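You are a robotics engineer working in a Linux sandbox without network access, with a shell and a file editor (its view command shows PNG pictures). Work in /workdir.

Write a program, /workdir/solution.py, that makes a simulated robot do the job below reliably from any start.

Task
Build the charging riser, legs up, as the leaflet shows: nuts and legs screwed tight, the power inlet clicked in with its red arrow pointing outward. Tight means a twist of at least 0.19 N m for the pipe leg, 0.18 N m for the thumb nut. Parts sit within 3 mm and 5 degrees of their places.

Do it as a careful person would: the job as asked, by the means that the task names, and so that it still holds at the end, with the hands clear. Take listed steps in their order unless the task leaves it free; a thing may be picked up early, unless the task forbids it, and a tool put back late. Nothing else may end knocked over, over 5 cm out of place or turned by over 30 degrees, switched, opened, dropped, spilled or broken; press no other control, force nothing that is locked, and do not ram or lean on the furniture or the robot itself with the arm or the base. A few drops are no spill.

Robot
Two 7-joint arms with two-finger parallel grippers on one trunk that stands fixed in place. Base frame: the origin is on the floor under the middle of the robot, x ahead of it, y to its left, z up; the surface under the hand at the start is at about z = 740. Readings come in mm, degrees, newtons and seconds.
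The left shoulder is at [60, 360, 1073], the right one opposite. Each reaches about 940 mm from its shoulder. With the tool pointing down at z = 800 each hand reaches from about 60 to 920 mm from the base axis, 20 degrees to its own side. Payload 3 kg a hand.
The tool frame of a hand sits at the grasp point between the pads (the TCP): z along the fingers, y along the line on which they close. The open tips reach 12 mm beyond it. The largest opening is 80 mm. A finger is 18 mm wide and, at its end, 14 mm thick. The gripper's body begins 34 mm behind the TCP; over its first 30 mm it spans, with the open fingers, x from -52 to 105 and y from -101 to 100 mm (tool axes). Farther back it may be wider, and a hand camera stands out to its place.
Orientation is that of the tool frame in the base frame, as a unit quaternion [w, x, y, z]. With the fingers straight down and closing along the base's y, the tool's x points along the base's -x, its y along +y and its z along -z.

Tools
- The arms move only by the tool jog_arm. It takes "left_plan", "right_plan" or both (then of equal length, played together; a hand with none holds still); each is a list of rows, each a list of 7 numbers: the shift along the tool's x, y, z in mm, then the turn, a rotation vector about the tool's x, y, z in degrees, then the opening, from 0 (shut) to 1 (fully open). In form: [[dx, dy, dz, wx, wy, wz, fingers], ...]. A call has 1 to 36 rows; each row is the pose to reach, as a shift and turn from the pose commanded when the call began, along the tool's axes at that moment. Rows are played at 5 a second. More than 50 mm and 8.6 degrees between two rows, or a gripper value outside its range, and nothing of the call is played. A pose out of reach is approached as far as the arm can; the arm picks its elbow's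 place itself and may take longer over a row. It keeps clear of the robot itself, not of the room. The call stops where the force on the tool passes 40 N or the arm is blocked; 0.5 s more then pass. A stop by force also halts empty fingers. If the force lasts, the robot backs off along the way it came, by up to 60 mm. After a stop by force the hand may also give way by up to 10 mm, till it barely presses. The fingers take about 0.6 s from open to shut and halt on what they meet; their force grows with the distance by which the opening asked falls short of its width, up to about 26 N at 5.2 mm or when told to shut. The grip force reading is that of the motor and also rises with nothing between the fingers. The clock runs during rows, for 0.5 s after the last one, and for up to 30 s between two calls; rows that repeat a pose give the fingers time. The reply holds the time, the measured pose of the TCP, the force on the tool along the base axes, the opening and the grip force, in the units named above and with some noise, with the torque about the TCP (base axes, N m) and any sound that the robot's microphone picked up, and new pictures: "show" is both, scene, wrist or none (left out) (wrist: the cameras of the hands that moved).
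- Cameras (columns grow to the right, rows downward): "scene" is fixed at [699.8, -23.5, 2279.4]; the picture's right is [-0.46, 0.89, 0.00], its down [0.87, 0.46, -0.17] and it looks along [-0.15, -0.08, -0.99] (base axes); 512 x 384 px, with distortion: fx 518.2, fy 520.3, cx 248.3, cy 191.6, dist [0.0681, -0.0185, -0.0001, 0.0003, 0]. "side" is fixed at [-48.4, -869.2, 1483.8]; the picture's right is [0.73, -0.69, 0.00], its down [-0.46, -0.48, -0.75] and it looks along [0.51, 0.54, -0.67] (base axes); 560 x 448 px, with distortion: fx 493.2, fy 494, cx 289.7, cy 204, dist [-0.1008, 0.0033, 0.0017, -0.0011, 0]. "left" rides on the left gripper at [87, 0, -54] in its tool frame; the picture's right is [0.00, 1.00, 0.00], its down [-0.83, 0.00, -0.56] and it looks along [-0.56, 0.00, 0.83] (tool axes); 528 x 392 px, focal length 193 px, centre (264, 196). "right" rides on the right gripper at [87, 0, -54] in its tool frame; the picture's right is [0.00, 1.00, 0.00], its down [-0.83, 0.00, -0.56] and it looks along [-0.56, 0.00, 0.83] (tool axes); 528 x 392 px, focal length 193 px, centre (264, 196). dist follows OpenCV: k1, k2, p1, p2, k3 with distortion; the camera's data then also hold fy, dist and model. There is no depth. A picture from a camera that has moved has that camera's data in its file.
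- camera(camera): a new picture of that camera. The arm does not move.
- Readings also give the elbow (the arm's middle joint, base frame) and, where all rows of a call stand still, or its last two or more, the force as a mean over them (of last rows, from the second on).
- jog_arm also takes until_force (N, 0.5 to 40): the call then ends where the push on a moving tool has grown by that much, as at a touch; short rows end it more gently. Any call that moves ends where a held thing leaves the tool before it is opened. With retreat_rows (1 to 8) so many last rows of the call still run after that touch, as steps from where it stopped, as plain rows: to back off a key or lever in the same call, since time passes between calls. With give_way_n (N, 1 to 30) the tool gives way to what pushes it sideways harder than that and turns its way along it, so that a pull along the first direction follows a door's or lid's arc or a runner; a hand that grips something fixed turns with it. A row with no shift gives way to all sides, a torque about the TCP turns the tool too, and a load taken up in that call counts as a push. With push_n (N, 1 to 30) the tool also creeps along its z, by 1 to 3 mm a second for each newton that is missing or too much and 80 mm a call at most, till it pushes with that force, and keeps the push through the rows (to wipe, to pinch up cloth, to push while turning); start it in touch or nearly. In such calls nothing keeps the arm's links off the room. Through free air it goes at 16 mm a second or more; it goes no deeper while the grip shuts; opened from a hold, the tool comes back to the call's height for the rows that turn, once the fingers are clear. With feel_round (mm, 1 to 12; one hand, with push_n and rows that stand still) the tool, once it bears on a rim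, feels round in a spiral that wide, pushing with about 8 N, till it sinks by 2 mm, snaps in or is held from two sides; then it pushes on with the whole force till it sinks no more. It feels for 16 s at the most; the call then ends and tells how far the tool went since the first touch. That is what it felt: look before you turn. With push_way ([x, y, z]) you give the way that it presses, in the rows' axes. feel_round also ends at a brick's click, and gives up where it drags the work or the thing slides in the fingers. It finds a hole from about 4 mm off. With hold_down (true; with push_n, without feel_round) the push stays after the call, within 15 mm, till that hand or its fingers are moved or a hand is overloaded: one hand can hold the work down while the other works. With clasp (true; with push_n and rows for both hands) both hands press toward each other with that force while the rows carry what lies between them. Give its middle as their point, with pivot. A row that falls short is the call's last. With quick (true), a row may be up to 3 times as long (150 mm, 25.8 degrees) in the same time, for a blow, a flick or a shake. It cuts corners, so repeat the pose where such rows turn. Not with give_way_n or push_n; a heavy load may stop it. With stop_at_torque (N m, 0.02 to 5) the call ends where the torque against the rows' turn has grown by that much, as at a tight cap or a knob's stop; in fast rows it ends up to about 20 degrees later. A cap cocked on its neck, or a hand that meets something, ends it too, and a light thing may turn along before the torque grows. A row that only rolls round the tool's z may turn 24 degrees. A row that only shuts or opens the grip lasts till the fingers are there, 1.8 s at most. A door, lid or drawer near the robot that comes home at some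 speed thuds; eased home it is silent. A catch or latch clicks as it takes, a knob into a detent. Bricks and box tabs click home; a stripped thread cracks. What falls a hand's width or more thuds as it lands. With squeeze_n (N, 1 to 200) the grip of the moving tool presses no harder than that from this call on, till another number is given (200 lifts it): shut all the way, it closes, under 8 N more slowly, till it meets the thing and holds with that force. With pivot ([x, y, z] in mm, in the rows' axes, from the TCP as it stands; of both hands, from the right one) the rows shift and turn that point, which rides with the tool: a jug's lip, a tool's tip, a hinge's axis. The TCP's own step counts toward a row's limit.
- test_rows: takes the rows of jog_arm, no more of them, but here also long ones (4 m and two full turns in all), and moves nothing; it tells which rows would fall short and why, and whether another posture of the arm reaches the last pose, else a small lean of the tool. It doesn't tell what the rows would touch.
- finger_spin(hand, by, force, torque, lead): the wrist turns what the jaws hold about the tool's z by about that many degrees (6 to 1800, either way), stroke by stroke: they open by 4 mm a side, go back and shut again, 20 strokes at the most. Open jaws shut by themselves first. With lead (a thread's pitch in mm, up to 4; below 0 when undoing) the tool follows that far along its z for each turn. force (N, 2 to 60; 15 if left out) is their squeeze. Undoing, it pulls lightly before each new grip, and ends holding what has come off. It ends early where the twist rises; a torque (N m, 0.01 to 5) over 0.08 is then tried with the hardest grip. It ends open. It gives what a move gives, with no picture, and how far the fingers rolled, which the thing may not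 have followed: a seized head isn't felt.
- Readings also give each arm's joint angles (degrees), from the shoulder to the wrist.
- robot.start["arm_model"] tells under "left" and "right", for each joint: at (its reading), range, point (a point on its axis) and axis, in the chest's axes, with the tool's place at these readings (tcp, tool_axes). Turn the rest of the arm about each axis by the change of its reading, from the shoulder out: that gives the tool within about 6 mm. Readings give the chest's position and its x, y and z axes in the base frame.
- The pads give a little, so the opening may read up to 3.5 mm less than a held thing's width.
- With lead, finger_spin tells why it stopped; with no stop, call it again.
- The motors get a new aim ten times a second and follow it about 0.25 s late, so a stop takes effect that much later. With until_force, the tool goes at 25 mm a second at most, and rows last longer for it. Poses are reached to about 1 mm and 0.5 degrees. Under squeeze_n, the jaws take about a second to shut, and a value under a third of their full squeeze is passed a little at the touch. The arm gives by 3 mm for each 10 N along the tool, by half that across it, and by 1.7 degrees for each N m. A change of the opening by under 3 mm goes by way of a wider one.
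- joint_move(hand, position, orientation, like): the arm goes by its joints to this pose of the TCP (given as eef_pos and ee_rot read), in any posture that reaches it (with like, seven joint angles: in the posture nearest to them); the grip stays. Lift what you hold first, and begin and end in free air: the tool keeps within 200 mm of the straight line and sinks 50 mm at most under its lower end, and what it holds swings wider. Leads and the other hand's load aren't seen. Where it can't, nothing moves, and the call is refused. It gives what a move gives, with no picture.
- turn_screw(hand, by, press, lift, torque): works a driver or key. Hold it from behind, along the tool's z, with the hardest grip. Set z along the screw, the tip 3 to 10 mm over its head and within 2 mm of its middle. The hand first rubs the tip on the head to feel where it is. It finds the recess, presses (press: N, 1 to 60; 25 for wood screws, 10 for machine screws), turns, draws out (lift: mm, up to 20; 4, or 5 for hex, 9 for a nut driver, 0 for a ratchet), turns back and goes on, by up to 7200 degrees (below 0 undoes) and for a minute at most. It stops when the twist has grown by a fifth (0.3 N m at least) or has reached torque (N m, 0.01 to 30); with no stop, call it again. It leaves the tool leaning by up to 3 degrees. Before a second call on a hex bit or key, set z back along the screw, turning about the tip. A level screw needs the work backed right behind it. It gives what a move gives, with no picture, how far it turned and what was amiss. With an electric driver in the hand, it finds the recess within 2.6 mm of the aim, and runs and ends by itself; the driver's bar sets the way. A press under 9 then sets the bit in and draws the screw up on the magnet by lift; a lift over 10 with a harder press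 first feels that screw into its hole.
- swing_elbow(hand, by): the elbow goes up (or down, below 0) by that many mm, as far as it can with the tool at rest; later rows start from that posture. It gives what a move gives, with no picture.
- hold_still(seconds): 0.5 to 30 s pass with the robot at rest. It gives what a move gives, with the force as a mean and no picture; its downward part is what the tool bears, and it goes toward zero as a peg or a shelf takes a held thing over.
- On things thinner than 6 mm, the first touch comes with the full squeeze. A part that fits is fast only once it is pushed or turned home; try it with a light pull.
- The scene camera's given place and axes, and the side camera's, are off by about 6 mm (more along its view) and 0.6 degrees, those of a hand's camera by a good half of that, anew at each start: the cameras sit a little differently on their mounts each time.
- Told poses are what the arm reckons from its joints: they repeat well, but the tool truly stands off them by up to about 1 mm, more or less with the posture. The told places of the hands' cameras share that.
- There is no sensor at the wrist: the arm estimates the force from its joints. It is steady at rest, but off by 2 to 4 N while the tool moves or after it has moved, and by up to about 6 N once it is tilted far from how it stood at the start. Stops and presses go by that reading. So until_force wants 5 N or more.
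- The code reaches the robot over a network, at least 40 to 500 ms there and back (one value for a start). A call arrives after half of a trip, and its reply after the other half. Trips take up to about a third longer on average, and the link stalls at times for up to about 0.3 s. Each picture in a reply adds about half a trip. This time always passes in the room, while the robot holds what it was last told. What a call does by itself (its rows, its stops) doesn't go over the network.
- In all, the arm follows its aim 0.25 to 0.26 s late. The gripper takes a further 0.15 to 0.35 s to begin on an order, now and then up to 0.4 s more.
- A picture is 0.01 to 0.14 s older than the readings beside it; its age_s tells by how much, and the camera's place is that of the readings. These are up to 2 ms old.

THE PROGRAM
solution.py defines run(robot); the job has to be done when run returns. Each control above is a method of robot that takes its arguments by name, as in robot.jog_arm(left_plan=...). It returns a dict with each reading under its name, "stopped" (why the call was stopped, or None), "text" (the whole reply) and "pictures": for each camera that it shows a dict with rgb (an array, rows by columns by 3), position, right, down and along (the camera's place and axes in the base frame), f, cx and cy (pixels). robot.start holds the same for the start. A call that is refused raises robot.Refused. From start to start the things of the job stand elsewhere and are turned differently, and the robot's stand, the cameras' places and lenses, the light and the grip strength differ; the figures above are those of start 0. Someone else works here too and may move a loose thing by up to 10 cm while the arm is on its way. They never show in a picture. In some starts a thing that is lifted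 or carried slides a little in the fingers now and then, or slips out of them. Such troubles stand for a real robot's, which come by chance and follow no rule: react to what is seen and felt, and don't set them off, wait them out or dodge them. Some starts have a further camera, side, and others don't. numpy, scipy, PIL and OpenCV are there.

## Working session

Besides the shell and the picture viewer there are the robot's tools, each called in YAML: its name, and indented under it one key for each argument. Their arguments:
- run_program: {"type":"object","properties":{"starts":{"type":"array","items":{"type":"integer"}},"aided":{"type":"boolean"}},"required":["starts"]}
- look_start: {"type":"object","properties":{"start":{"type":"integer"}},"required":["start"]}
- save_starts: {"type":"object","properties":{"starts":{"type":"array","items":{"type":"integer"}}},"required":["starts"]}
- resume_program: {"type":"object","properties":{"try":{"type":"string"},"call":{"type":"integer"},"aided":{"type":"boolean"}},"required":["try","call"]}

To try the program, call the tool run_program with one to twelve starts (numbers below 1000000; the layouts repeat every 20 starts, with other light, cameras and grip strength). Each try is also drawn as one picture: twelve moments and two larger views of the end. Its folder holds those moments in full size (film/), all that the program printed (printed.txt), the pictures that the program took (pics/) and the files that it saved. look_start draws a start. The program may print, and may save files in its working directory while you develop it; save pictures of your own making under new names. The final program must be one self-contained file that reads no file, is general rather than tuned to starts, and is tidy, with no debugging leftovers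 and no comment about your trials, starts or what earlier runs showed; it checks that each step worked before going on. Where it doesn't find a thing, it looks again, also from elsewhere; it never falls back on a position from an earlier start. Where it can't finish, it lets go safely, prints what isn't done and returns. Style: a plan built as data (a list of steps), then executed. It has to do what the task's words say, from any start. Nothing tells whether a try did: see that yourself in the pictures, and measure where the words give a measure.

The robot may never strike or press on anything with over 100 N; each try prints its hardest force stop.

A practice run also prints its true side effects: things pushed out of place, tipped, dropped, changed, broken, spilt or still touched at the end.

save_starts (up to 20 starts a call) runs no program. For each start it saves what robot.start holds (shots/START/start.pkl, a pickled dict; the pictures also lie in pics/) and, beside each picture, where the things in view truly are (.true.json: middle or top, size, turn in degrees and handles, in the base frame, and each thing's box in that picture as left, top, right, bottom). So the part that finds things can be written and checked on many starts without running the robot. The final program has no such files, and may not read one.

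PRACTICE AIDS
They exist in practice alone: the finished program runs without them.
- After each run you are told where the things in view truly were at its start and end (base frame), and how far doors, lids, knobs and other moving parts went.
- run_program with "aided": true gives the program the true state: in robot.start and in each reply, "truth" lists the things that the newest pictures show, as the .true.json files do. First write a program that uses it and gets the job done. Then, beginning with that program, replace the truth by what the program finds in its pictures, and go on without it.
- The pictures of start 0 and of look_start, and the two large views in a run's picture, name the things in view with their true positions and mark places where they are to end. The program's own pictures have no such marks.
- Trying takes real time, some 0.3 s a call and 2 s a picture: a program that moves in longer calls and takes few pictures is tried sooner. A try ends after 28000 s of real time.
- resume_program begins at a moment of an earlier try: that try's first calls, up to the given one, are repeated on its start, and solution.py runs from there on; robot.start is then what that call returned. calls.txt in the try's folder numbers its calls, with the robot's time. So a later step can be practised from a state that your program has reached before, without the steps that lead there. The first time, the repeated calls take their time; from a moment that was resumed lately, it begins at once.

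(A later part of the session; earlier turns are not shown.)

```bash
cd /workdir && sed -n 300,336p src/f_work.py; cat src/e_bench.py
```

```text
            raise Stuck(f"no {kind.name} is to be seen")

    # -------- picking up

    def choose_grasp(self, step):
        """A grasp for a part that the step needs. One that has fallen on the board comes first."""
        self.search(step.kind)
        parts, board = self.bench.stock(step.kind), inv(self.bench.board)
        on_board = [part for part in parts if (abs(apply(board, part.middle)) < BOARD_SOLIDS[0].max(0))[:2].all()]
        grasp = best_grasp(self.arms, self.bench, on_board, step) or best_grasp(self.arms, self.bench, parts, step)
        if not grasp:
            self.bench.loose = [part for part in self.bench.loose if part not in parts]
            raise Trouble(f"no {step.kind.name} is within reach")
        note("grasp", step.kind.name, grasp.arm.side, vector_of(grasp.tool @ FINGERS_DOWN), "hold", vector_of(grasp.hold @ FINGERS_DOWN)[2:3], round(lean_of(grasp.hold)), grasp.opening, grasp.direct, round(grasp.cost, 1))  #DEV
        return grasp

    def look_at(self, grasp):
        """Looks at the part twice on the way down to its grasp, and brings its pose up to date."""
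        part, kind, views = grasp.part, grasp.part.kind, []
        for height in (HIGH, LOW):
            self.travel(raised(grasp.tool, height), grasp.opening)
            views.append(self.arm.look())
            if height == HIGH:
                self.bench.notice(views[0])
            pose, score = recognise(kind, views[-1], [part.pose])
            shift = norm(apply(pose, kind.middle) - part.middle)
            note("look", kind.name, height, vector_of(inv(part.pose) @ pose), round(score, 2))  #DEV
            if score < 0.15 or (shift > 6 if part.examined else height == LOW and (shift > 2.5 or score < 0.4)):
                raise Trouble(f"the {kind.name} does not lie as it did")
            part.pose = pose if score > SEEN else part.pose
        pose, agreement = fit(kind.shape, views, part.pose, level_axes(kind, part.pose) + [Z])
        note("height", vector_of(inv(part.pose) @ pose), round(agreement, 2))  #DEV
        is_off = abs((pose - part.pose)[2, 3]) > 3.5 and pose[2, 3] > self.bench.table
        if not part.examined and (is_off or agreement < 0.55):
            raise Trouble(f"the {kind.name} needs a closer look")

    def pick_up(self, grasp):


# ---------------------------------------------------------------- the workbench

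SEEN, SURE = 0.35, 0.5      # the least scores of a part that counts as seen, and as seen beyond doubt


@dataclass(eq=False)
class Part:
    kind: Kind
    pose: np.ndarray
    score: float = 1.0
    doubtful: bool = False      # it has to be examined before it is taken
    examined: bool = False      # its pose was found from all sides
    failed: list = field(default_factory=list)     # the grasps that were tried on it

    @property
    def middle(self):
        return apply(self.pose, self.kind.middle)


class Relief:
    """A map of how high things stand on the table."""
    PITCH, CORNER, CELLS = 2.0, np.array([0, -1000]), (600, 1000)

    def __init__(self, table, things):
        self.heights = np.full(self.CELLS, table, np.float32)
        solids = [apply(pose, solid) for solids, pose in things for solid in solids]
        for solid in sorted(solids, key=lambda solid: solid[:, 2].max()):
            cv2.fillConvexPoly(self.heights, cv2.convexHull(self.cells(solid)[:, ::-1]), solid[:, 2].max())
        self.widened = {0: self.heights}

    def cells(self, points):
        return ((points[:, :2] - self.CORNER) / self.PITCH).round().astype(np.int32)

    def clearances(self, points, margin=0):
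        """How far each point stays above everything that lies within the margin beside it."""
        if margin not in self.widened:
            size = 2 * round(margin / self.PITCH) + 1
            self.widened[margin] = cv2.dilate(self.heights, cv2.getStructuringElement(cv2.MORPH_ELLIPSE, (size, size)))
        points = np.atleast_2d(points)
        rows, columns = np.clip(self.cells(points), 0, np.array(self.CELLS) - 1).T
        return points[:, 2] - self.widened[margin][rows, columns]

    def headroom(self, points, margin=0):
        return self.clearances(points, margin).min()

    def elbow_room(self, points):
        """The widest margin, of a few, with which the points are clear; below zero by how many of them are not."""
        for margin in (20, 12, 8, 4, 2):
            clashes = (self.clearances(points, margin) < -0.5).sum()
            if not clashes:
                return margin
        return -(clashes + 4 * (self.clearances(points) < -0.5).sum()) / 10


def solids_of(parts):
    return [(part.kind.shape.solids, part.pose) for part in parts]


class Bench:
    """Where the board, the fixtures and the parts were last seen."""

    def __init__(self, board, views):
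        self.board, self.mat, self.table = board, board, board[2, 3] - BOARD_HEIGHT
        self.loose, self.fitted = [], []
        self.on_table = list(apply(board, BOARD_SOLIDS[0]))
        rack, score = spot(RACK.marks, views, raised(board, RACK_HEIGHT - BOARD_HEIGHT), 550, range(-90, 90, 2))
        self.rack = fit(RACK, views, rack, [X, Y, RZ])[0] if score > 0.35 else None
        leaflet, score = spot(LEAFLET_OUTLINE, views, board @ pose_of(300, 0, -BOARD_HEIGHT), 135, range(-30, 31))
        self.leaflet = leaflet if score > 0.25 else None
        self.battens = None
        note("fixtures", vector_of(inv(board) @ self.rack), vector_of(inv(board) @ leaflet), score)  #DEV
        for view in views:
            self.notice(view)
        for part in self.loose:
            part.doubtful = part.score < SURE

    def seat(self, step):
        return self.board @ pose_of(*step.seat)

    def stock(self, kind):
        return [part for part in self.loose if part.kind is kind and not part.doubtful]

    def needed(self, kind):
        return sum(step.kind is kind for step in PLAN[len(self.fitted):])

    def ground(self):
        """The relief of the table, the board and the rack, without their studs."""
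        slabs = (BOARD_SOLIDS[:1], self.board), (RACK_SOLIDS[:1], self.rack)
        return Relief(self.table, [slab for slab in slabs if slab[1] is not None])

    def relief(self, without=None):
        fixtures = ((BOARD_SOLIDS, self.board), (MAT_SOLIDS, self.mat), (RACK_SOLIDS, self.rack),
                    (BATTEN_SOLIDS, self.battens), (LEAFLET_SOLIDS, self.leaflet))
        parts = [part for part in self.loose + self.fitted if part is not without]
        return Relief(self.table, [fixture for fixture in fixtures if fixture[1] is not None] + solids_of(parts))

    def depths_on_table(self, places):
        """How far each place lies inside the area in which the table is known to be."""
        outline = cv2.convexHull(np.float32(self.on_table)[:, :2].copy())
        return np.array([cv2.pointPolygonTest(outline, place[:2].tolist(), True) for place in places])

    def free_spots(self, kind):
        """Places on the table with room for a part and the fingers, each with that room and its depth on the table."""
        relief, places = self.relief(), grid(range(300, 900, 16), range(-700, 700, 16), [self.table])
        room = cv2.distanceTransform(np.uint8(relief.heights < self.table + 1), cv2.DIST_L2, 5) * relief.PITCH
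        spots = zip(places, room[tuple(relief.cells(places).T)] - kind.radius, self.depths_on_table(places))
        return [(place, room, depth) for place, room, depth in spots if room > 6 and depth > 0]

    def follow_board(self, view, *held):
        """Brings the board's pose up to date, as it lies loose. Tells whether it was seen."""
        view = view.without(self.fitted + list(held))

        def near(guess):
            return max((fit(BOARD, [view], guess, [X, Y, Z, RZ], reaches=reaches)
                        for reaches in ((3, 2, 1.5), (12, 8, 4, 2, 1.5))), key=lambda result: result[1])

        board, agreement = near(self.board)
        if agreement < SURE:
            board, agreement = near(spot(BOARD.marks, [view], self.board, 120, range(-30, 31, 3))[0])
            agreement -= 0.2
        note("board", vector_of(inv(self.board) @ board), round(agreement, 2))  #DEV
        if agreement >= SURE:
            for part in self.fitted:
                part.pose = board @ inv(self.board) @ part.pose
            self.board = board
        return agreement >= SURE

    def unexplained(self, view, parts):
        """The pixels that show neither the hand, nor the leaflet, nor one of these parts."""
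        mask = view.clear.copy()
        for solids, pose in solids_of(parts) + [(LEAFLET_SOLIDS, self.leaflet)] * (self.leaflet is not None):
            view.blank(mask, solids, pose)
        return mask

    def guesses(self, kind, view, ground):
        """For each patch of the picture that may be an upright part of this kind, the poses that it might have."""
        if kind is PLATE:
            for floor in (BATTEN_HEIGHT, 0):
                middle = pose_of(*view.tool[:2, 3], self.table + floor + kind.height)
                pose, _ = spot([rectangle(-27, 27, -100, 100)], [view], middle, 270, range(-90, 90, 2))
                yield [raised(pose, -kind.height)]
            return
        for floor in self.table + np.array([0, RACK_HEIGHT, BOARD_HEIGHT]):
            for place in view.blobs(kind, floor)[:12]:
                if abs(ground.headroom(place)) < 2:
                    yaws = yaw_of(self.board) + np.arange(0, kind.symmetry or 1, 250 / kind.radius)
                    yield [pose_of(*place, rz=yaw) for yaw in yaws]

    def notice(self, view):
        """Records the upright loose parts that the picture shows."""
        ground = self.ground()
        unexplained = self.unexplained(view, self.fitted + [part for part in self.loose if part.examined])

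        def is_new(kind, pose):
            return sample(unexplained, view.pixels(apply(pose, [[(0, 0, kind.core[0])]])))[0, 0] > 0.5

        for kind in filter(self.needed, (LEG, PLATE, FLANGE, COIL, FOAM, INLET, NUT, GLIDE)):
            sightings = [Part(kind, *recognise(kind, view, poses), doubtful=True)
                         for poses in self.guesses(kind, view, ground) if is_new(kind, poses[0])]
            for part in sorted(sightings, key=lambda part: -part.score):
                if part.score > SEEN and is_new(kind, part.pose):
                    view.blank(unexplained, kind.shape.solids, part.pose)
                    self.record(part)

    def record(self, seen):
        """Adds a sighting to the list of loose parts, or brings the part that it shows up to date."""
        if seen.kind is PLATE and self.battens is None and seen.pose[2, 3] > self.table + 5:
            self.battens = seen.pose
        if seen.score > 0.55:
            self.on_table.append(seen.middle)
        for part in self.loose:
            if part.kind is seen.kind and norm((part.middle - seen.middle)[:2]) < 24:
                if seen.examined:
                    part.pose, part.doubtful, part.examined = seen.pose, False, True
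                elif seen.score > part.score - 0.2 and not part.examined:
                    part.pose = seen.pose
                part.score = max(part.score, seen.score)
                return
        self.loose.append(seen)

    def strays(self, kind, view):
        """The places of patches that have the kind's colour and outline but no explanation, the likeliest first."""
        covers = [part for part in self.loose + self.fitted if part.kind is not PLATE or kind.shade == PLATE.shade]
        unexplained = self.unexplained(view, covers)
        if kind.shade == "dark":
            off_mat, off_board = np.ones((2, *unexplained.shape), np.float32)
            view.blank(off_mat, MAT_SOLIDS, self.mat)
            view.blank(off_board, BOARD_SOLIDS[:1], self.board)
            unexplained *= np.maximum(off_mat, 1 - off_board)
        ground, patches = self.ground(), []
        for pixel, area in view.patches(kind, unexplained):
            ray = (view.on_level(pixel, self.table + height) for height in range(60, 0, -2))
            place = next(place for place in ray if ground.headroom(place) < 18)
            area *= (apply(inv(view.pose), place)[2] / view.focus) ** 2
            if 0.5 < area / kind.size / kind.radius < 9 and self.depths_on_table([place])[0] > -160:
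                poses = [pose_of(*place) @ attitude for tilt in kind.tilts for attitude in kind.attitudes(tilt)]
                patches.append((max(view.match(kind.shape, pose, 12)[0] for pose in poses), place))
        note("strays", *[(round(float(a), 2), b.round()) for a, b in patches])  #DEV
        return [place for likeness, place in sorted(patches, key=lambda patch: -patch[0]) if likeness > 0.45]

    def make_out(self, kind, views, place):
        """The part that the pictures show at the place, set level if it nearly is."""
        pose, score = identify(kind, views, place)
        if np.radians(min(tilt_of(pose), lean_of(pose))) * kind.size < 2.2:
            middle, yaw = apply(pose, kind.middle), yaw_of(pose if kind.symmetry else self.board)
            pose = pose_of(*middle, rz=yaw) @ pose_of(rx=180 * (tilt_of(pose) > 90)) @ pose_of(*-kind.middle)
            pose, _ = fit(kind.shape, views, pose, level_axes(kind, pose) + [Z])
        elif not kind.symmetry:
            pose = pose @ pose_of(rz=np.degrees(np.arctan2(pose[2, 1], pose[2, 0])))    # its y becomes level
        note("examined", kind.name, apply(pose, kind.middle), "tilt %.0f score %.2f" % (tilt_of(pose), score))  #DEV
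        return Part(kind, raised(pose, max(0, self.table - apply(pose, kind.corners)[:, 2].min())), score, examined=True)

    def examine(self, kind, views, place):
        """Settles whether a part of this kind lies at the place, and how."""
        if views:
            seen = self.make_out(kind, views, place)
            others = self.fitted + [part for part in self.loose if part.kind is not kind and not part.doubtful]
            alike = Relief(self.table, solids_of(part for part in others if part.kind.shade == kind.shade))
            if seen.score > SEEN and alike.headroom(seen.middle) > -3:
                self.record(seen)
        self.loose = [part for part in self.loose
                      if not (part.doubtful and part.kind is kind and norm(part.middle - place) < 15)]

    def take_seated(self, step):
        """Strikes a part off the loose ones if it has fallen into the step's seat, and tells whether one has."""
        for part in self.stock(step.kind):
            pose = inv(self.seat(step)) @ part.pose
            turn = wrapped(yaw_of(pose), step.kind.symmetry or 1)
            highest = step.entry if step.slots else step.rest + 3.5
            if norm(apply(pose, step.kind.middle)[:2]) < 4 and pose[2, 3] < highest and max(abs(turn), tilt_of(pose)) < 12:
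                self.loose.remove(part)
                return True
        return False
```

```bash
cd /workdir && cat src/d_arm.py; cat src/exp8.py
```

```text
# ---------------------------------------------------------------- arms

FINGERS_DOWN = pose_of(ry=180)
WRIST_MIDDLE, WRIST_SPAN = -45, 150     # the part of joint 7's range that plans may use
STROKE = 270                            # of the wrist in screwing
TOUCH = 8                               # N
TIPS, PALM = 13, 32                     # how far the fingers reach beyond the grasp point, and the room behind it
ROW_SHIFT, ROW_TURN, ROW_ROLL, MOST_ROWS = 45, 8.4, 23.5, 36


class Linkage:
    """The kinematics of one arm."""

    def __init__(self, model, chest):
        self.zero = np.array(model["at"])
        self.points = apply(chest, model["point"])
        self.axes = np.array([chest[:3, :3] @ axis / norm(axis) for axis in model["axis"]])
        self.tool = chest @ pose_from(model["tcp"], model["tool_axes"])
        self.shoulder = self.points[0]
        self.roll_sign = np.sign(self.axes[6] @ self.tool[:3, 2])
        self.solve = lru_cache(256)(self.solve)

    def forward(self, joints):
        """The tool's pose, and a point on each joint's axis with that axis."""
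        motion, points, axes = np.eye(4), [], []
        for point, axis, angle in zip(self.points, self.axes, joints - self.zero):
            points.append(apply(motion, point))
            axes.append(motion[:3, :3] @ axis)
            turn = pose_of(0, 0, 0, *axis * angle)
            turn[:3, 3] = point - apply(turn, point)
            motion = motion @ turn
        return motion @ self.tool, np.array(points), np.array(axes)

    def bearing(self, pose):
        return np.degrees(np.arctan2(pose[1, 3] - self.shoulder[1], pose[0, 3] - self.shoulder[0]))

    def posture(self, pose):
        """The joint angles that reach the pose with the elbow up, or None."""
        return self.solve(pose.tobytes())

    def solve(self, pose_bytes):
        pose = np.frombuffer(pose_bytes).reshape(4, 4)
        joints = np.array([self.bearing(pose) * np.sign(self.axes[0, 2]), 20, 0, 125, 0, 35, 0])
        joints[6] = self.roll_sign * yaw_of(inv(self.forward(joints)[0]) @ pose)
        ease = np.array([1, 1, 0.2, 1, 1, 1, 1])
        for _ in range(25):
            tool, points, axes = self.forward(joints)
            error = np.r_[pose[:3, 3] - tool[:3, 3], 300 * np.radians(vector_of(pose @ inv(tool))[3:])]
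            if norm(error) < 1:
                joints[6] = WRIST_MIDDLE + wrapped(joints[6] - WRIST_MIDDLE)
                return joints
            slope = np.c_[np.cross(axes, tool[:3, 3] - points), 300 * axes].T * ease
            step = np.degrees(ease * (slope.T @ np.linalg.solve(slope @ slope.T + 25 * np.eye(6), error)))
            joints += step / max(1, abs(step).max() / 30)
            joints[3] = max(joints[3], 44)
        return None

    def reaches(self, pose):
        """Whether the pose is reached with room to spare in the joints, and away from the other shoulder."""
        joints = self.posture(pose)
        if joints is None:
            return False
        wrist = self.forward(joints)[1][5]
        return (50 < joints[3] < 168 and abs(joints[4]) < 120 and joints[5] > 0
                and abs(joints[6] - WRIST_MIDDLE) < WRIST_SPAN
                and norm((wrist - self.shoulder * (1, -1, 1))[:2]) > 300 and wrist[1] / self.shoulder[1] > -1.1)

    def forearm_skin(self, joints):
        """Points on the underside of balls that cover the wrist and the forearm."""
        _, points, axes = self.forward(joints)
        wrist, elbow, inward = points[5], points[3], -np.sign(self.shoulder[1]) * axes[5]
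        balls = [(0, -10, 50), (0, 75, 52), (0.15, 80, 42), (0.3, 75, 38), (0.45, 60, 42), (0.6, 15, 62)]
        return np.vstack([wrist + part * (elbow - wrist) + aside * inward + radius * BALL_SKIN
                          for part, aside, radius in balls])

    def body(self, tool, *openings):
        """Points on the hand and the forearm with the tool at this pose, and on the fingers at these openings."""
        points = apply(tool, np.vstack([HAND_SKIN, *[fingers_skin(opening) for opening in openings]]))
        joints = self.posture(tool)
        return points if joints is None else np.vstack([points, self.forearm_skin(joints)])


HAND_SKIN = np.vstack([skin(solid, 12) for solid in (
    grid((-30, 30), (-101, 101), (-100, -34)), grid((-52, -30), (-25, 25), (-75, -34)),     # body
    grid((30, 107), (-24, 24), (-90, -41)), lathe((85, -125), (85, -190)))])                # camera, wrist
FINGER_SKIN = np.vstack([skin(solid * (1, 1, 1.22), 4) for solid in finger_solids(0)[::2]])
BALL_SKIN = np.vstack([ring(np.cos(angle), -np.sin(angle), 12) for angle in (0, 0.6, 1.2)])


def fingers_skin(opening):
    return np.vstack([(FINGER_SKIN + (0, opening / 2, 0)) * (1, side, 1) for side in (1, -1)])


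class Arm:
    """One arm: its latest readings, the pose it was last told to hold, and its moves."""

    def __init__(self, robot, side):
        start = robot.start
        self.robot, self.side, self.outward = robot, side, 1 if side == "left" else -1
        self.linkage = Linkage(start["arm_model"][side], pose_from(start["chest position"], start["chest axes"]))
        self.rest = pose_of(*self.linkage.shoulder[:2] + (340, 230 * self.outward), TABLE_HEIGHT + 310) @ FINGERS_DOWN
        self.load = None    # the part in the fingers, with its pose in the tool's frame
        self.sounds = []    # of catches that took or let go
        self.tangled = False    # whether it has fallen short since it last got a fresh posture
        self.read(start)
        self.aim, self.jaws = self.pose, self.opening
        self.camera = Camera(start["pictures"][side], self.pose)

    def read(self, reply):
        w, x, y, z = reply[f"{self.side}_ee_rot"]
        self.pose = pose_of(*reply[f"{self.side}_eef_pos"], *Rotation.from_quat([x, y, z, w]).as_rotvec(degrees=True))
        self.joints = np.array(reply[f"{self.side}_joint angles"])
        self.opening = reply[f"{self.side}_opening"]
        self.sounds += re.findall("snap|click|pop", str(reply.get("heard", "")))
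        self.force = np.array(reply[f"{self.side}_force"])  #DEV
        self.twist = -float(self.pose[:3, 2] @ reply[f"{self.side}_ft_torque"])

    def call(self, control, **arguments):
        try:
            reply = getattr(self.robot, control)(**arguments)
        except self.robot.Refused as refusal:
            raise Shortfall(f"the {self.side} arm refused a move: {refusal}") from refusal
        self.read(reply)
        trace_call(self, control, arguments, reply)  #DEV
        return reply

    def look(self):
        reply = self.robot.camera(camera=self.side)
        log_view(self, reply)  #DEV
        return View(reply["pictures"][self.side], self.camera, self.pose, self.opening)

    def play(self, poses, jaws=None, **options):
        """Plays one row for each pose, with the openings in mm. Tells whether a stop that was asked for ended it."""
        jaws = np.broadcast_to(self.jaws if jaws is None else jaws, len(poses))
        rows = [[*vector_of(inv(self.aim) @ pose).round(3).tolist(), float(np.clip(opening / 80, 0, 1))]
                for pose, opening in zip(poses, jaws)]
        reply = self.call("jog_arm", **{f"{self.side}_plan": rows}, **options)
        text, stopped, self.jaws = reply["text"], reply["stopped"], jaws[-1]
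        short = abs(vector_of(inv(poses[-1]) @ self.pose)).max() > 4
        if "on the row's line" in text:
            self.aim = nearest_on([self.aim, *poses], self.pose)
        elif stopped or short:
            self.aim = self.pose
        else:
            self.aim = poses[-1] @ pose_of(*0.1 * vector_of(inv(poses[-1]) @ self.pose))
        if self.load and ("left the tool" in text or self.opening < 8):
            name, self.load = self.load.kind.name, None
            raise Trouble(f"the {name} slipped out of the fingers")
        if short and ("out of reach" in text or (stopped and not options) or "blocked" in text):
            self.tangled = not stopped
            raise Shortfall(f"the {self.side} arm fell short: {stopped or 'out of reach'}")
        return bool(stopped)

    def follow(self, poses, jaws=None, **options):
        return any(self.play(poses[first:first + MOST_ROWS], jaws, **options)
                   for first in range(0, len(poses), MOST_ROWS))

    def move(self, pose, jaws=None, stride=ROW_SHIFT):
        self.follow(line(self.aim, pose, stride) + [pose], jaws)

    def feel_toward(self, pose, force=TOUCH):
        """Goes there slowly, and tells whether something withstood that force on the way."""
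        return self.follow(line(self.aim, pose, 2.5 if force <= TOUCH else 1), until_force=force)

    def set_jaws(self, opening):
        self.play([self.aim], opening)

    def body(self, tool, *openings):
        """Points on the arm and on its load with the tool at this pose."""
        points = self.linkage.body(tool, *openings)
        return np.vstack([points, apply(tool @ self.load.pose, self.load.kind.skin)]) if self.load else points

    @property
    def usual_joints(self):
        """The joint angles that the present aim has with the elbow up."""
        joints = self.linkage.posture(self.aim)
        return self.joints if joints is None else joints

    def roll_to(self, tool):
        """The roll round the tool's z by which the wrist gets to that pose."""
        return (self.linkage.posture(tool)[6] - self.usual_joints[6]) * self.linkage.roll_sign

    def wrist_room(self, way):
        """How far the tool can still roll, that way round its z."""
        return way * STROKE / 2 - self.linkage.roll_sign * (self.joints[6] - WRIST_MIDDLE)

    def raise_elbow(self):
        """Swings the elbow back up, with the tool at rest, once it has strayed aside."""
        if abs(self.joints[2]) > 35:
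            self.call("swing_elbow", hand=self.side, by=300)

    def untangle(self, goal):
        """Goes by the joints to the goal, or else to the rest pose, to end with the elbow up."""
        with contextlib.suppress(Shortfall):
            self.move(at_height(self.aim, goal[2, 3]))
        for pose in filter(self.linkage.reaches, (goal, self.rest)):
            x, y, z, w = Rotation.from_matrix(pose[:3, :3]).as_quat().tolist()
            with contextlib.suppress(Shortfall):
                self.call("joint_move", hand=self.side, position=pose[:3, 3].tolist(), orientation=[w, x, y, z],
                          like=self.linkage.posture(pose).tolist())
                self.aim = self.pose
                break
        self.tangled = False


def line(start, end, stride=ROW_SHIFT, roll=None):
    """Row poses from start to end. Of the rolls round the tool's z that lead there, the one nearest `roll` is taken."""
    across = np.cross(start[:3, 2], end[:3, 2])
    lean = across / max(norm(across), 1e-9) * np.degrees(np.arctan2(norm(across), start[:3, 2] @ end[:3, 2]))
    spin = yaw_of(inv(pose_of(0, 0, 0, *lean) @ start) @ end)
    if roll is not None:
        spin = roll + wrapped(spin - roll)
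    shift = end[:3, 3] - start[:3, 3]
    count = max(1, int(np.ceil(max(norm(shift) / stride, np.hypot(norm(lean), spin) / ROW_TURN))))
    poses = []
    for part in np.arange(1, count + 1) / count:
        poses.append(pose_of(0, 0, 0, *lean * part) @ start @ pose_of(rz=spin * part))
        poses[-1][:3, 3] = start[:3, 3] + shift * part
    return poses


def nearest_on(poses, pose):
    """The place on a path of row poses that comes nearest to the pose."""
    path = [start @ pose_of(*part * vector_of(inv(start) @ end))
            for start, end in zip(poses, poses[1:]) for part in np.linspace(0, 1, 25)]
    return min(path, key=lambda place: norm((place - pose) * (50, 50, 50, 1)))


def rolls(start, angle, stride=ROW_ROLL):
    """Row poses that only roll round the tool's z."""
    count = max(1, int(np.ceil(abs(angle) / stride)))
    return [start @ pose_of(rz=angle * k / count) for k in range(1, count + 1)]



PLAN[:] = [PLAN[i] for i in (0, 2, 4, 5, 6, 8, 11, 12, 15, 16, 19)]
_draw_out, _check_board, _lower_in = Assembler.draw_out, Assembler.check_board, Assembler.lower_in
DROPS = {}
def mode(self):
    n = len(self.bench.fitted)
    if n not in DROPS:
        rng = np.random.default_rng(int(abs(self.arms[0].camera.table_colour.sum()) * 100) + n)
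        DROPS[n] = rng.choice(["lift", "carry", "carry", "over", "in"]), rng.uniform(0.15, 0.85)
    return DROPS[n]
def drop(self):
    arm = self.arm
    note("DROP", mode(self), arm.pose[:3, 3])
    DROPS[len(self.bench.fitted)] = None, 0
    arm.load = None
    arm.set_jaws(min(80, arm.opening + 12))
    raise Trouble("dropped on purpose")
def draw_out(self):
    _draw_out(self)
    if mode(self)[0] == "lift":
        drop(self)
def lower_in(self, step):
    how, part = mode(self)
    if how == "carry":
        goal = raised(self.seating_pose(step, inv(self.arm.load.pose)), step.entry + 16)
        poses = line(self.arm.aim, goal, 12, self.arm.roll_to(goal))
        relief = self.bench.relief()
        h = max([goal[2, 3]] + [p[2, 3] + 12 - relief.headroom(self.arm.body(p, self.arm.opening), 12) for p in poses[:-1]])
        self.travel(at_height(poses[int(part * len(poses))], h))
        drop(self)
    _lower_in(self, step)
    if how == "in":
        self.arm.move(raised(self.arm.aim, part * step.entry), stride=8)
        drop(self)
def check_board(self, step):
    _check_board(self, step)
    if mode(self)[0] == "over":
        drop(self)
Assembler.draw_out, Assembler.check_board, Assembler.lower_in = draw_out, check_board, lower_in
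```

```bash
cd /workdir && cat src/c_vision.py
```

```text
# ---------------------------------------------------------------- seeing

def finger_solids(opening):
    """The corners of the pads and of the shanks, in the tool's frame."""
    pad = grid((-9, 9), (0, 14.5), (-7, 11))
    shank = np.r_[grid((-9, 9), (10, 15), (-6,)), grid((-9, 9), (12, 27), (-22, -36))]
    return [(solid + (0, opening / 2, 0)) * (1, side, 1) for solid in (pad, shank) for side in (1, -1)]


def ramp(value, low, high):
    return np.clip((value - low) / (high - low), 0, 1)


def sample(image, pixels, how=cv2.INTER_LINEAR):
    """The image's values at a table of pixels."""
    return cv2.remap(image, pixels.astype(np.float32), None, how, borderMode=cv2.BORDER_REPLICATE)


class Camera:
    """What is known of a hand camera: its pose in the tool's frame, and the colour in which it shows the table."""

    def __init__(self, picture, tool):
        self.mount = inv(tool) @ pose_from(picture["position"], [picture[axis] for axis in ("right", "down", "along")])
        self.table_colour = None


class View:
    """A picture of a hand camera, with the pose that the tool had."""

    def __init__(self, picture, camera, tool, opening):
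        self.camera, self.tool = camera, tool
        self.focus, self.middle = picture["f"], np.array([picture["cx"], picture["cy"]]) - 0.5
        self.rgb = cv2.GaussianBlur(picture["rgb"].astype(np.float32), (0, 0), 0.6)
        self.lab = cv2.cvtColor(self.rgb / 255, cv2.COLOR_RGB2Lab) * np.float32([1, 1.5, 1.5])
        self.clear = np.zeros(self.rgb.shape[:2], np.float32)
        self.clear[1:int(self.pixels(apply(tool, (14, 0, -34)))[1]) - 2, 1:-1] = 1
        self.blank(self.clear, finger_solids(opening), tool)
        self.clear = cv2.erode(self.clear, np.ones((7, 7)))

    @property
    def pose(self):
        return self.tool @ self.camera.mount

    def pixels(self, points):
        local = apply(inv(self.pose), points)
        return np.clip(self.middle + self.focus * local[..., :2] / np.maximum(local[..., 2:], 0.01), -9000, 9000)

    def on_level(self, pixel, z):
        ray = self.pose[:3, :3] @ np.r_[pixel - self.middle, self.focus]
        return self.pose[:3, 3] + ray * (z - self.pose[2, 3]) / ray[2]

    def blank(self, mask, solids, pose):
        for solid in solids:
            cv2.fillConvexPoly(mask, cv2.convexHull(self.pixels(apply(pose, solid)).round().astype(np.int32)), 0)

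    def without(self, parts):
        """The same picture, with these parts left out of account."""
        view = copy.copy(self)
        view.clear = self.clear.copy()
        for part in parts:
            self.blank(view.clear, part.kind.shape.solids, part.pose)
        view.clear = cv2.erode(view.clear, np.ones((5, 5)))
        return view

    @cached_property
    def shades(self):
        """For each shade, how much each pixel has of it, from 0 to 1."""
        red, green, blue = np.log((self.rgb + 8) / (self.camera.table_colour + 8)).transpose(2, 0, 1)
        cool, yellow = (blue - red) / 2, 2 * green - red - blue
        warm, grey = ramp(cool, 0.21, 0.14), ramp(cool, 0.11, 0.19) * ramp(cool, 0.46, 0.39)
        gold = warm * ramp(yellow, 0.05, 0.12)
        return {"warm": warm, "gold": gold, "deep gold": gold * ramp(yellow - cool, 0.05, 0.12),
                "blue": ramp(cool, 0.34, 0.42),
                "dark": np.maximum(grey * ramp(green, 0.75, 0.4), ramp(green, -0.7, -1.1)),
                "white": grey * ramp(green, -0.05, 0.2), "bore": ramp(green, -0.1, -0.6)}

    @cached_property
    def grain(self):
        """The edge at each pixel as a complex number: its strength, up to 1, and twice its normal's angle."""
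        down, right = np.gradient(self.lab, axis=(0, 1))
        return ((right + 1j * down) ** 2).sum(2) / ((right ** 2 + down ** 2).sum(2) + 6) * self.clear

    def shows(self, pixels):
        return sample(self.clear, pixels[None], cv2.INTER_NEAREST)[0] > 0

    def contour(self, shape, pose):
        """Points on the edges that the shape would show: in its own frame, in the picture, and the outward normals."""
        outlines = [self.pixels(apply(pose, solid)).astype(np.float32) for solid in shape.solids]
        orders = [cv2.convexHull(outline, returnPoints=False)[:, 0] for outline in outlines]
        loops = [solid[order[::-1]] for solid, order in zip(shape.solids, orders)]
        eye = (inv(pose) @ self.pose)[2, 3]
        loops += [mark for mark in shape.marks if eye > mark[0, 2] + 15]
        loops += [mark[::-1] for mark in shape.under_marks if eye < mark[0, 2] - 15]
        points, ahead = [], []
        for number, loop in enumerate(loops):
            sides = np.roll(loop, -1, axis=0) - loop
            ends = np.cumsum(norm(sides, axis=1))
            marks = np.arange(0.7, ends[-1], 0.16 * np.sqrt(ends[-1]))
            side = np.searchsorted(ends, marks)
            way = sides[side] / norm(sides[side], axis=1)[:, None]
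            spots = loop[side] + sides[side] - way * (ends[side] - marks)[:, None]
            free = np.ones(len(spots), bool)
            for other, (outline, order) in enumerate(zip(outlines, orders)):
                if other != number < len(outlines):
                    free &= [cv2.pointPolygonTest(outline[order], pixel.tolist(), False) < 0
                             for pixel in self.pixels(apply(pose, spots))]
            points.append(spots[free])
            ahead.append((spots + 0.2 * way)[free])
        points = np.vstack(points)
        pixels = self.pixels(apply(pose, points))
        normals = (self.pixels(apply(pose, np.vstack(ahead))) - pixels)[:, ::-1] * (-1, 1)
        return points, pixels, normals / (norm(normals, axis=1)[:, None] + 1e-9)

    def edges(self, shape, pose, reach):
        """Contour points that have an edge within reach pixels, that edge's pixel and normal, and how many were tried."""
        points, pixels, normals = self.contour(shape, pose)
        steps = np.arange(-reach - 0.75, reach + 0.8, 0.25)
        across = pixels[:, None] + steps[:, None] * normals[:, None]
        beside = normals[:, None, ::-1] * (-1, 1)
        profile = sum(sample(self.lab, across + k * beside, cv2.INTER_CUBIC) for k in (-1, 0, 1)) / 3
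        change = profile[:, :-4] - profile[:, 4:]
        strength = change[..., 0] if shape.bright_inside else norm(change, axis=2)
        before, here, after = strength[:, :-2], strength[:, 1:-1], strength[:, 2:]
        worth = np.where((here >= before) & (here > after) & (here > 1.5), here, 0)
        best = np.arange(len(points)), (worth * np.exp(-2 * (steps[3:-3] / reach) ** 2)).argmax(1)
        bend = np.minimum(before + after - 2 * here, -1e-6)
        offset = (steps[3:-3] + 0.125 * (before - after) / bend)[best]
        shown = self.shows(pixels)
        found = shown & (worth[best] > 0)
        return points[found], (pixels + offset[:, None] * normals)[found], normals[found], shown.sum()

    def tally(self, shape, pose, shifts=np.zeros((1, 2), int)):
        """For each shift in pixels, how well each point of the contour lies on an edge of the picture."""
        _, pixels, normals = self.contour(shape, pose)
        columns, rows = np.clip(pixels.round().astype(int) + shifts[:, None], 0, np.array(self.clear.T.shape) - 1).T
        return (np.complex64(normals @ (1, -1j))[:, None] ** 2 * self.grain[rows, columns]).real.T

    def match(self, shape, pose, span):
        """Shifts the pose on its level, by about span mm at most, to where its contour meets most edges."""
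        middle = apply(pose, np.vstack(shape.solids).mean(0))
        reach = int(span * self.focus / norm(middle - self.pose[:3, 3])) + 1
        shifts = grid(*[range(-reach, reach + 1)] * 2).astype(int)
        scores = self.tally(shape, pose, shifts).mean(1)
        shift = self.on_level(self.pixels(middle) + shifts[scores.argmax()], middle[2]) - middle
        return scores.max(), pose_of(*shift) @ pose

    def blobs(self, kind, floor):
        """The places on this floor where the picture has a patch of the kind's colour and size, the likeliest first."""
        (height, radius), pitch = kind.core, 3.0
        xs, ys = (np.arange(-330, 330, pitch) + middle for middle in self.tool[:2, 3])
        plane = grid(xs, ys, [floor + height]).reshape(len(xs), len(ys), 3)
        pixels = self.pixels(plane)
        clear, shade = sample(self.clear, pixels), sample(self.shades[kind.core_shade], pixels)
        distance = norm(np.mgrid[-20:21, -20:21], axis=0) * pitch
        disc, rim = (area / area.sum() for area in (distance < radius, abs(distance - kind.radius - 9) < 4))
        score = (cv2.filter2D(shade * clear, -1, disc)
                 * cv2.filter2D(sample(self.shades["warm"], pixels) * (1 - shade) * clear, -1, rim))
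        peaks = (score > 0.3) & (score == cv2.dilate(score, np.ones((11, 11))))
        return plane[peaks][np.argsort(-score[peaks])] - (0, 0, height)

    def patches(self, kind, within):
        """The middle and the area, in pixels, of each patch of the kind's colour within a mask."""
        shade = self.shades.get(f"deep {kind.shade}", self.shades[kind.shade])
        mask = np.uint8(cv2.blur(shade, (3, 3)) * cv2.erode(within, np.ones((5, 5))) > 0.5)
        for operation, size in ((cv2.MORPH_OPEN, 2), (cv2.MORPH_CLOSE, 9), (cv2.MORPH_OPEN, 5)):
            mask = cv2.morphologyEx(mask, operation, np.ones((size, size)))
        _, _, boxes, middles = cv2.connectedComponentsWithStats(mask)
        return zip(middles[1:], boxes[1:, cv2.CC_STAT_AREA])

    def colour_share(self, kind, pose):
        """How much of the part shows the kind's colour."""
        (height, radius), upright = kind.core, tilt_of(pose) < 10
        points = lathe((0.4 * radius, height), (0.8 * radius, height)) if upright else (kind.corners + kind.middle) / 2
        pixels = self.pixels(apply(pose, points))
        shown, shade = self.shows(pixels), self.shades[kind.core_shade if upright else kind.shade]
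        return sample(shade, pixels[None])[0] @ shown / max(shown.sum(), 16)


def misses(views, edges, pose):
    """How many pixels the shape's contour lies outside the edges that were found."""
    return np.concatenate([((view.pixels(apply(pose, points)) - pixels) * normals).sum(1)
                           for view, (points, pixels, normals, _) in zip(views, edges)])


def fit(shape, views, pose, free, frame=None, reaches=(3, 2, 1.5)):
    """Moves the pose along the free axes of the frame till the shape lies on the pictures' edges.

    Returns that pose and the share of the contour that agrees with it.
    """
    frame = pose_of(*pose[:3, 3]) if frame is None else frame

    def moved(values):
        return frame @ pose_of(*values[1:] @ np.eye(6)[free]) @ inv(frame) @ pose

    for reach in reaches:
        edges = [view.edges(shape, pose, reach) for view in views]
        if sum(len(found[0]) for found in edges) < 12:
            return pose, 0.0
        result = least_squares(lambda values: np.r_[misses(views, edges, moved(values)) + values[0],
                                                    2 * values[0], 0.03 * values[1:]],
                               np.zeros(len(free) + 1), loss="cauchy", f_scale=reach / 5, ftol=1e-4)
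        pose = moved(result.x)
    return pose, (abs(result.fun[:-len(result.x)]) < 0.7).sum() / sum(found[3] for found in edges)


def level_axes(kind, pose):
    """The axes along which a part can be seen to move on a level floor."""
    return [X, Y, RZ] if kind.symmetry or 10 < tilt_of(pose) < 170 else [X, Y]


def recognise(kind, view, guesses, span=9):
    """The pose of a part near the best of the guessed poses, and how sure that is, from 0 to 1."""
    score, pose = max((view.match(kind.shape, guess, span) for guess in guesses), key=lambda match: match[0])
    if score < 0.3:
        return pose, 0.0
    pose, agreement = fit(kind.shape, [view], pose, level_axes(kind, pose))
    return pose, score * agreement * min(1, 1.3 * view.colour_share(kind, pose))


def ballot(kind, views, attitudes, place, span):
    """For each attitude, the pose within span mm of the place on which the pictures agree most. The best come first."""
    places = place + grid(*[np.linspace(-span, span, 31)] * 3)
    pixels = [view.pixels(places) for view in views]
    colour = sum(sample(cv2.blur(view.shades[kind.shade], (15, 15)), at[None])[0] for view, at in zip(views, pixels))
    shifts = [np.unique((at - view.pixels(place)).round().astype(int), axis=0, return_inverse=True)
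              for view, at in zip(views, pixels)]
    results = []
    for attitude in attitudes:
        votes = colour * sum(view.tally(kind.close_up, pose_of(*place) @ attitude, steps).mean(1)[which.ravel()]
                             for view, (steps, which) in zip(views, shifts))
        results.append((votes.max(), pose_of(*places[votes.argmax()]) @ attitude))
    return [pose for _, pose in sorted(results, key=lambda result: -result[0])]


def identify(kind, views, place):
    """The pose of a part whose middle is near the place, however it lies, and how sure that is, from 0 to 1."""
    sightings = []
    for tilt in kind.tilts:
        rough = ballot(kind, views, kind.attitudes(tilt), place, 22)[0]
        for guess in ballot(kind, views, kind.attitudes(tilt), apply(rough, kind.middle), 8)[:5]:
            pose, agreement = fit(kind.close_up, views, guess, ALL_AXES, pose_of(*place), (4, 3, 2, 1.5))
            edges = np.concatenate([view.tally(kind.close_up, pose)[0] for view in views])
            colour = np.mean([view.colour_share(kind, pose) for view in views])
            score = edges.mean() * agreement * min(1, 1.3 * colour)
            sightings.append((score * np.sqrt(len(edges)) * (1.05 if tilt_of(pose) < 10 else 1), pose, score))
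    sightings.sort(key=lambda sighting: -sighting[0])  #DEV
    note("identify", *["t%.0f %.1f %.2f;" % (tilt_of(s[1]), s[0], s[2]) for i, s in enumerate(sightings) if all(s[1][:3, 2] @ o[1][:3, 2] < 0.95 for o in sightings[:i])][:3], apply(sightings[0][1], kind.middle))  #DEV
    return max(sightings, key=lambda sighting: sighting[0])[1:]


def spot(loops, views, middle, span, turns):
    """Finds a large bright outline roughly, within span mm of the pose `middle` and on its level."""
    pitch = 3.0
    half = int(norm(np.vstack(loops), axis=1).max() / pitch) + 4
    steps = np.arange(-span // pitch - half, span // pitch + half) * pitch
    plane = grid(steps, steps, [0]).reshape(len(steps), len(steps), 3)
    slopes, seen, best = 0, 0.5, (-1, None)
    for view in views:
        pixels = view.pixels(apply(middle, plane))
        slope = np.dstack(np.gradient(cv2.GaussianBlur(sample(view.lab[..., 0], pixels), (0, 0), 1.2)))
        clear = sample(view.clear, pixels)[..., None]
        slopes, seen = slopes + slope * clear / (norm(slope, axis=2, keepdims=True) + 1.5), seen + clear
    for turn in turns:
        mask = np.zeros((2 * half + 1, 2 * half + 1), np.float32)
        corners = [loop[:, :2] @ pose_of(rz=turn)[1::-1, :2].T / pitch + half for loop in loops]
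        cv2.fillPoly(mask, [loop.round().astype(np.int32) for loop in corners], 1)
        template = np.dstack(np.gradient(cv2.GaussianBlur(mask, (0, 0), 1.2)))
        scores = cv2.matchTemplate(slopes / seen, template / norm(template, axis=2).sum(), cv2.TM_CCORR)
        _, score, _, (column, row) = cv2.minMaxLoc(scores)
        if score > best[0]:
            best = score, middle @ pose_of(*plane[row + half, column + half], rz=turn)
    return best[::-1]


def calibrate(views, board):
    """Finds the mount of the views' camera together with the board's pose, which is returned with its agreement."""
    camera = views[0].camera
    for reach in (6, 4, 2, 1.5):
        edges, mount = [view.edges(BOARD, board, reach) for view in views], camera.mount

        def errors(values):
            camera.mount = mount @ pose_of(*values[:6])
            return np.r_[misses(views, edges, board @ pose_of(*values[6:9], rz=values[9])) + values[10],
                         0.01 * values]

        values = least_squares(errors, np.zeros(11), loss="cauchy", f_scale=reach / 5, ftol=1e-5).x
        camera.mount, board = mount @ pose_of(*values[:6]), board @ pose_of(*values[6:9], rz=values[9])
    return fit(BOARD, views, board, [X, Y, Z, RZ], reaches=(1.5,))
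```

```bash
cd /workdir && grep -n "^##" runs/019_start40/trace.txt | awk '/STEP 5/{f=1} f' | grep -v "touch gap" | cut -c1-220 | head -90
```

```text
507:## STEP 5 flange (52, -160, 0)
508:## grasp flange right [ 425.75 -558.82  760.6     0.     -0.      8.96] hold [21.] 0 56 True 8.1
513:## look flange 110 [ 0. -0.  0.  0.  0.  0.] 0.77
517:## look flange 45 [-0.11  0.1   0.    0.    0.    0.  ] 0.76
518:## height [ 0.23  0.04 -0.34  0.    0.    0.  ] 0.88
523:## gripped [ 0.59 -0.04  0.   -0.11 -0.01 -0.  ] 0.86
526:## DROP (np.str_('carry'), 0.5085998289993959) [ 496.1 -421.4  832.6]
528:## TROUBLE dropped on purpose
530:## grasp flange right [ 365.06 -170.35  760.6     0.     -0.    128.98] hold [21.] 0 56 True 5.1
534:## look flange 110 [-0. -0.  0.  0.  0.  0.] 0.78
539:## look flange 45 [-0.3  0.2  0.   0.   0.   0. ] 0.71
540:## height [ 0.44 -0.32  0.69  0.    0.    0.  ] 0.87
545:## gripped [-0.64  0.02 -0.2   0.05  0.1  -0.  ] 0.7
549:## load [-0.26 -0.25  0.22 -0.   -1.31  0.  ] 0.76 -2.21 0.72 SLID 
550:## board [ 0.73 -0.87 -1.17  0.    0.    0.11] 0.98
557:## board [ 0.   -0.16 -0.05  0.    0.    0.  ] 0.96
558:## seated? [0.22 0.92 0.  ] 0.85 colour 0.85 match 0.81
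559:## STEP 6 flange (-52, 160, 0)
560:## grasp flange right [374.81  34.32 760.6    0.    -0.    98.98] hold [21.] 0 56 True 4.2
563:## look flange 110 [-0.    0.05  0.    0.    0.   -0.  ] 0.59
568:## look flange 45 [-0.11 -0.02  0.    0.    0.   -0.  ] 0.74
569:## height [ 0.08 -0.17  0.29  0.    0.   -0.  ] 0.85
574:## gripped [ 0.12  0.    0.2   0.01 -0.16 -0.  ] 0.75
578:## load [-1.    0.07  0.87  0.    1.23  0.  ] 0.65 0.09 0.7  
579:## board [ 0.09  0.09  0.43  0.    0.   -0.04] 1.0
580:## DROP (np.str_('over'), 0.29001833274852473) [493.1  32.2 831.7]
582:## TROUBLE dropped on purpose
584:## examine flange [492.05  32.74 779.88]
595:## identify t3 5.6 0.22; t23 4.1 0.16; t44 3.4 0.13; [487.67  30.08 770.77]
596:## examined flange [487.37  29.89 771.1 ] tilt 0 score 0.22
597:## grasp flange right [372.82 -72.41 760.6    0.    -0.    53.8 ] hold [21.] 0 56 True 4.5
600:## look flange 110 [0. 0. 0. 0. 0. 0.] 0.7
604:## look flange 45 [0.22 0.38 0.   0.   0.   0.  ] 0.67
605:## height [-0.32 -0.52  0.76  0.    0.    0.  ] 0.75
610:## gripped [-0.13 -0.    0.   -0.    0.26  0.  ] 0.73
614:## load [-1.02 -0.16  0.93 -0.    0.89  0.  ] 0.63 -0.21 0.7  
615:## board [-0.42 -0.1   0.08  0.    0.   -0.03] 1.0
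646:## load [-0.96 -0.08  0.62  0.    1.33  0.  ] 0.66 0.0 0.66  
647:## board [-0.1  -0.07 -0.07  0.    0.    0.03] 1.0
716:## TROUBLE the flange does not go into its seat
721:## load [ 0.02 -0.09  0.1  -0.    1.28 -0.  ] 0.68 -1.37 0.56 SLID 
722:## set down [348.  -28.  739.6  -0.   -0.   -0. ] tilt 0 lean 0
727:## grasp flange right [348.  -28.  760.6   0.   -0.   90. ] hold [21.] 0 56 True 4.4
730:## look flange 110 [ 0.3  -0.64  0.   -0.    0.    0.  ] 0.62
734:## look flange 45 [ 0.19  0.36  0.   -0.    0.    0.  ] 0.74
735:## height [-0.1  -0.74  1.01 -0.    0.    0.  ] 0.84
740:## gripped [ 0.22 -0.03 -0.2  -0.08  0.08  0.  ] 0.77
744:## load [-0.77  0.02  0.64  0.    1.38  0.  ] 0.71 -2.36 0.53 SLID 
745:## board [ 0.23 -0.73  0.31  0.    0.    0.07] 0.78
776:## load [ 1.16 -0.48 -1.61 -0.   -2.94 -0.  ] 0.44 0.02 0.59  
777:## board [ 0.01  0.37 -0.1   0.    0.    0.08] 0.79
846:## TROUBLE the flange does not go into its seat
851:## load [-0.35 -0.12 -1.09  0.    3.19  0.  ] 0.75 2.29 0.74 SLID 
852:## set down [348.  -28.  739.6   0.    0.    0. ] tilt 0 lean 0
857:## grasp flange right [348.  -28.  760.6   0.   -0.   90. ] hold [21.] 0 56 True 4.4
860:## look flange 110 [ 0.4   0.65  0.   -0.    0.    0.  ] 0.61
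864:## look flange 45 [ 0.15  0.19  0.   -0.    0.    0.  ] 0.69
865:## height [-0.05 -0.54  0.77 -0.    0.    0.  ] 0.81
870:## gripped [ 0.14 -0.06  0.   -0.16 -0.   -0.  ] 0.75
874:## load [-0.64  0.13  0.38  0.    0.31 -0.  ] 0.69 -1.15 0.5  
875:## board [-0.1  -0.41 -0.1   0.    0.   -0.03] 0.78
906:## load [ 0.73 -0.29  0.48  0.   -0.19 -0.  ] 0.66 1.25 0.71 SLID 
907:## board [ 0.22  0.22 -0.06  0.    0.    0.1 ] 0.8
976:## TROUBLE the flange does not go into its seat
981:## load [-0.45 -0.05  0.59 -0.    1.26  0.  ] 0.74 -0.08 0.73  
982:## set down [348.  -28.  739.6   0.    0.    0. ] tilt 0 lean 0
987:## grasp flange right [348.  -28.  760.6   0.   -0.   90. ] hold [21.] 0 56 True 4.4
990:## look flange 110 [ 0.78 -0.53  0.    0.    0.    0.  ] 0.68
994:## look flange 45 [-0.    0.28  0.    0.    0.    0.  ] 0.67
995:## height [-0.01 -0.48  0.66  0.    0.    0.  ] 0.84
1000:## gripped [ 0.02 -0.09 -0.2  -0.24 -0.08 -0.  ] 0.73
1004:## load [-0.64  0.12  0.38 -0.    0.37  0.  ] 0.73 0.08 0.75  
1005:## board [-0.41  0.02  0.55  0.    0.   -0.11] 0.79
1036:## load [-0.69  0.11  0.49  0.    0.7   0.  ] 0.71 -2.38 0.67 SLID 
1037:## board [ 0.18 -0.04 -0.41  0.    0.    0.09] 0.8
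1106:## TROUBLE the flange does not go into its seat
1111:## load [-0.26 -0.06 -1.12 -0.    3.   -0.  ] 0.75 2.3 0.75 SLID 
1112:## set down [348.  -28.  739.6  -0.    0.   -0. ] tilt 0 lean 0
1117:## grasp flange right [348.  -28.  760.6   0.   -0.   90. ] hold [21.] 0 56 True 4.4
1120:## look flange 110 [ 0.83  0.58  0.    0.   -0.    0.  ] 0.6
1124:## look flange 45 [ 0.03  0.16  0.    0.   -0.    0.  ] 0.71
1125:## height [-0.02 -0.49  0.71  0.   -0.    0.  ] 0.82
1130:## gripped [ 0.31 -0.06 -0.3  -0.16 -0.    0.  ] 0.81
1134:## load [-0.82  0.12  0.37  0.    0.24  0.  ] 0.69 0.31 0.73  
1135:## board [-0.54 -0.08 -0.59  0.    0.   -0.09] 0.79
1166:## load [-0.95  0.07  0.74  0.    0.52 -0.  ] 0.72 -2.39 0.66 SLID 
1167:## board [ 0.25 -0.11  0.56  0.    0.    0.1 ] 0.78
1236:## TROUBLE the flange does not go into its seat
1241:## load [-0.56 -0.09 -0.87 -0.    2.71  0.  ] 0.76 2.09 0.8 SLID 
1242:## set down [348.  -28.  739.6   0.   -0.    0. ] tilt 0 lean 0
```

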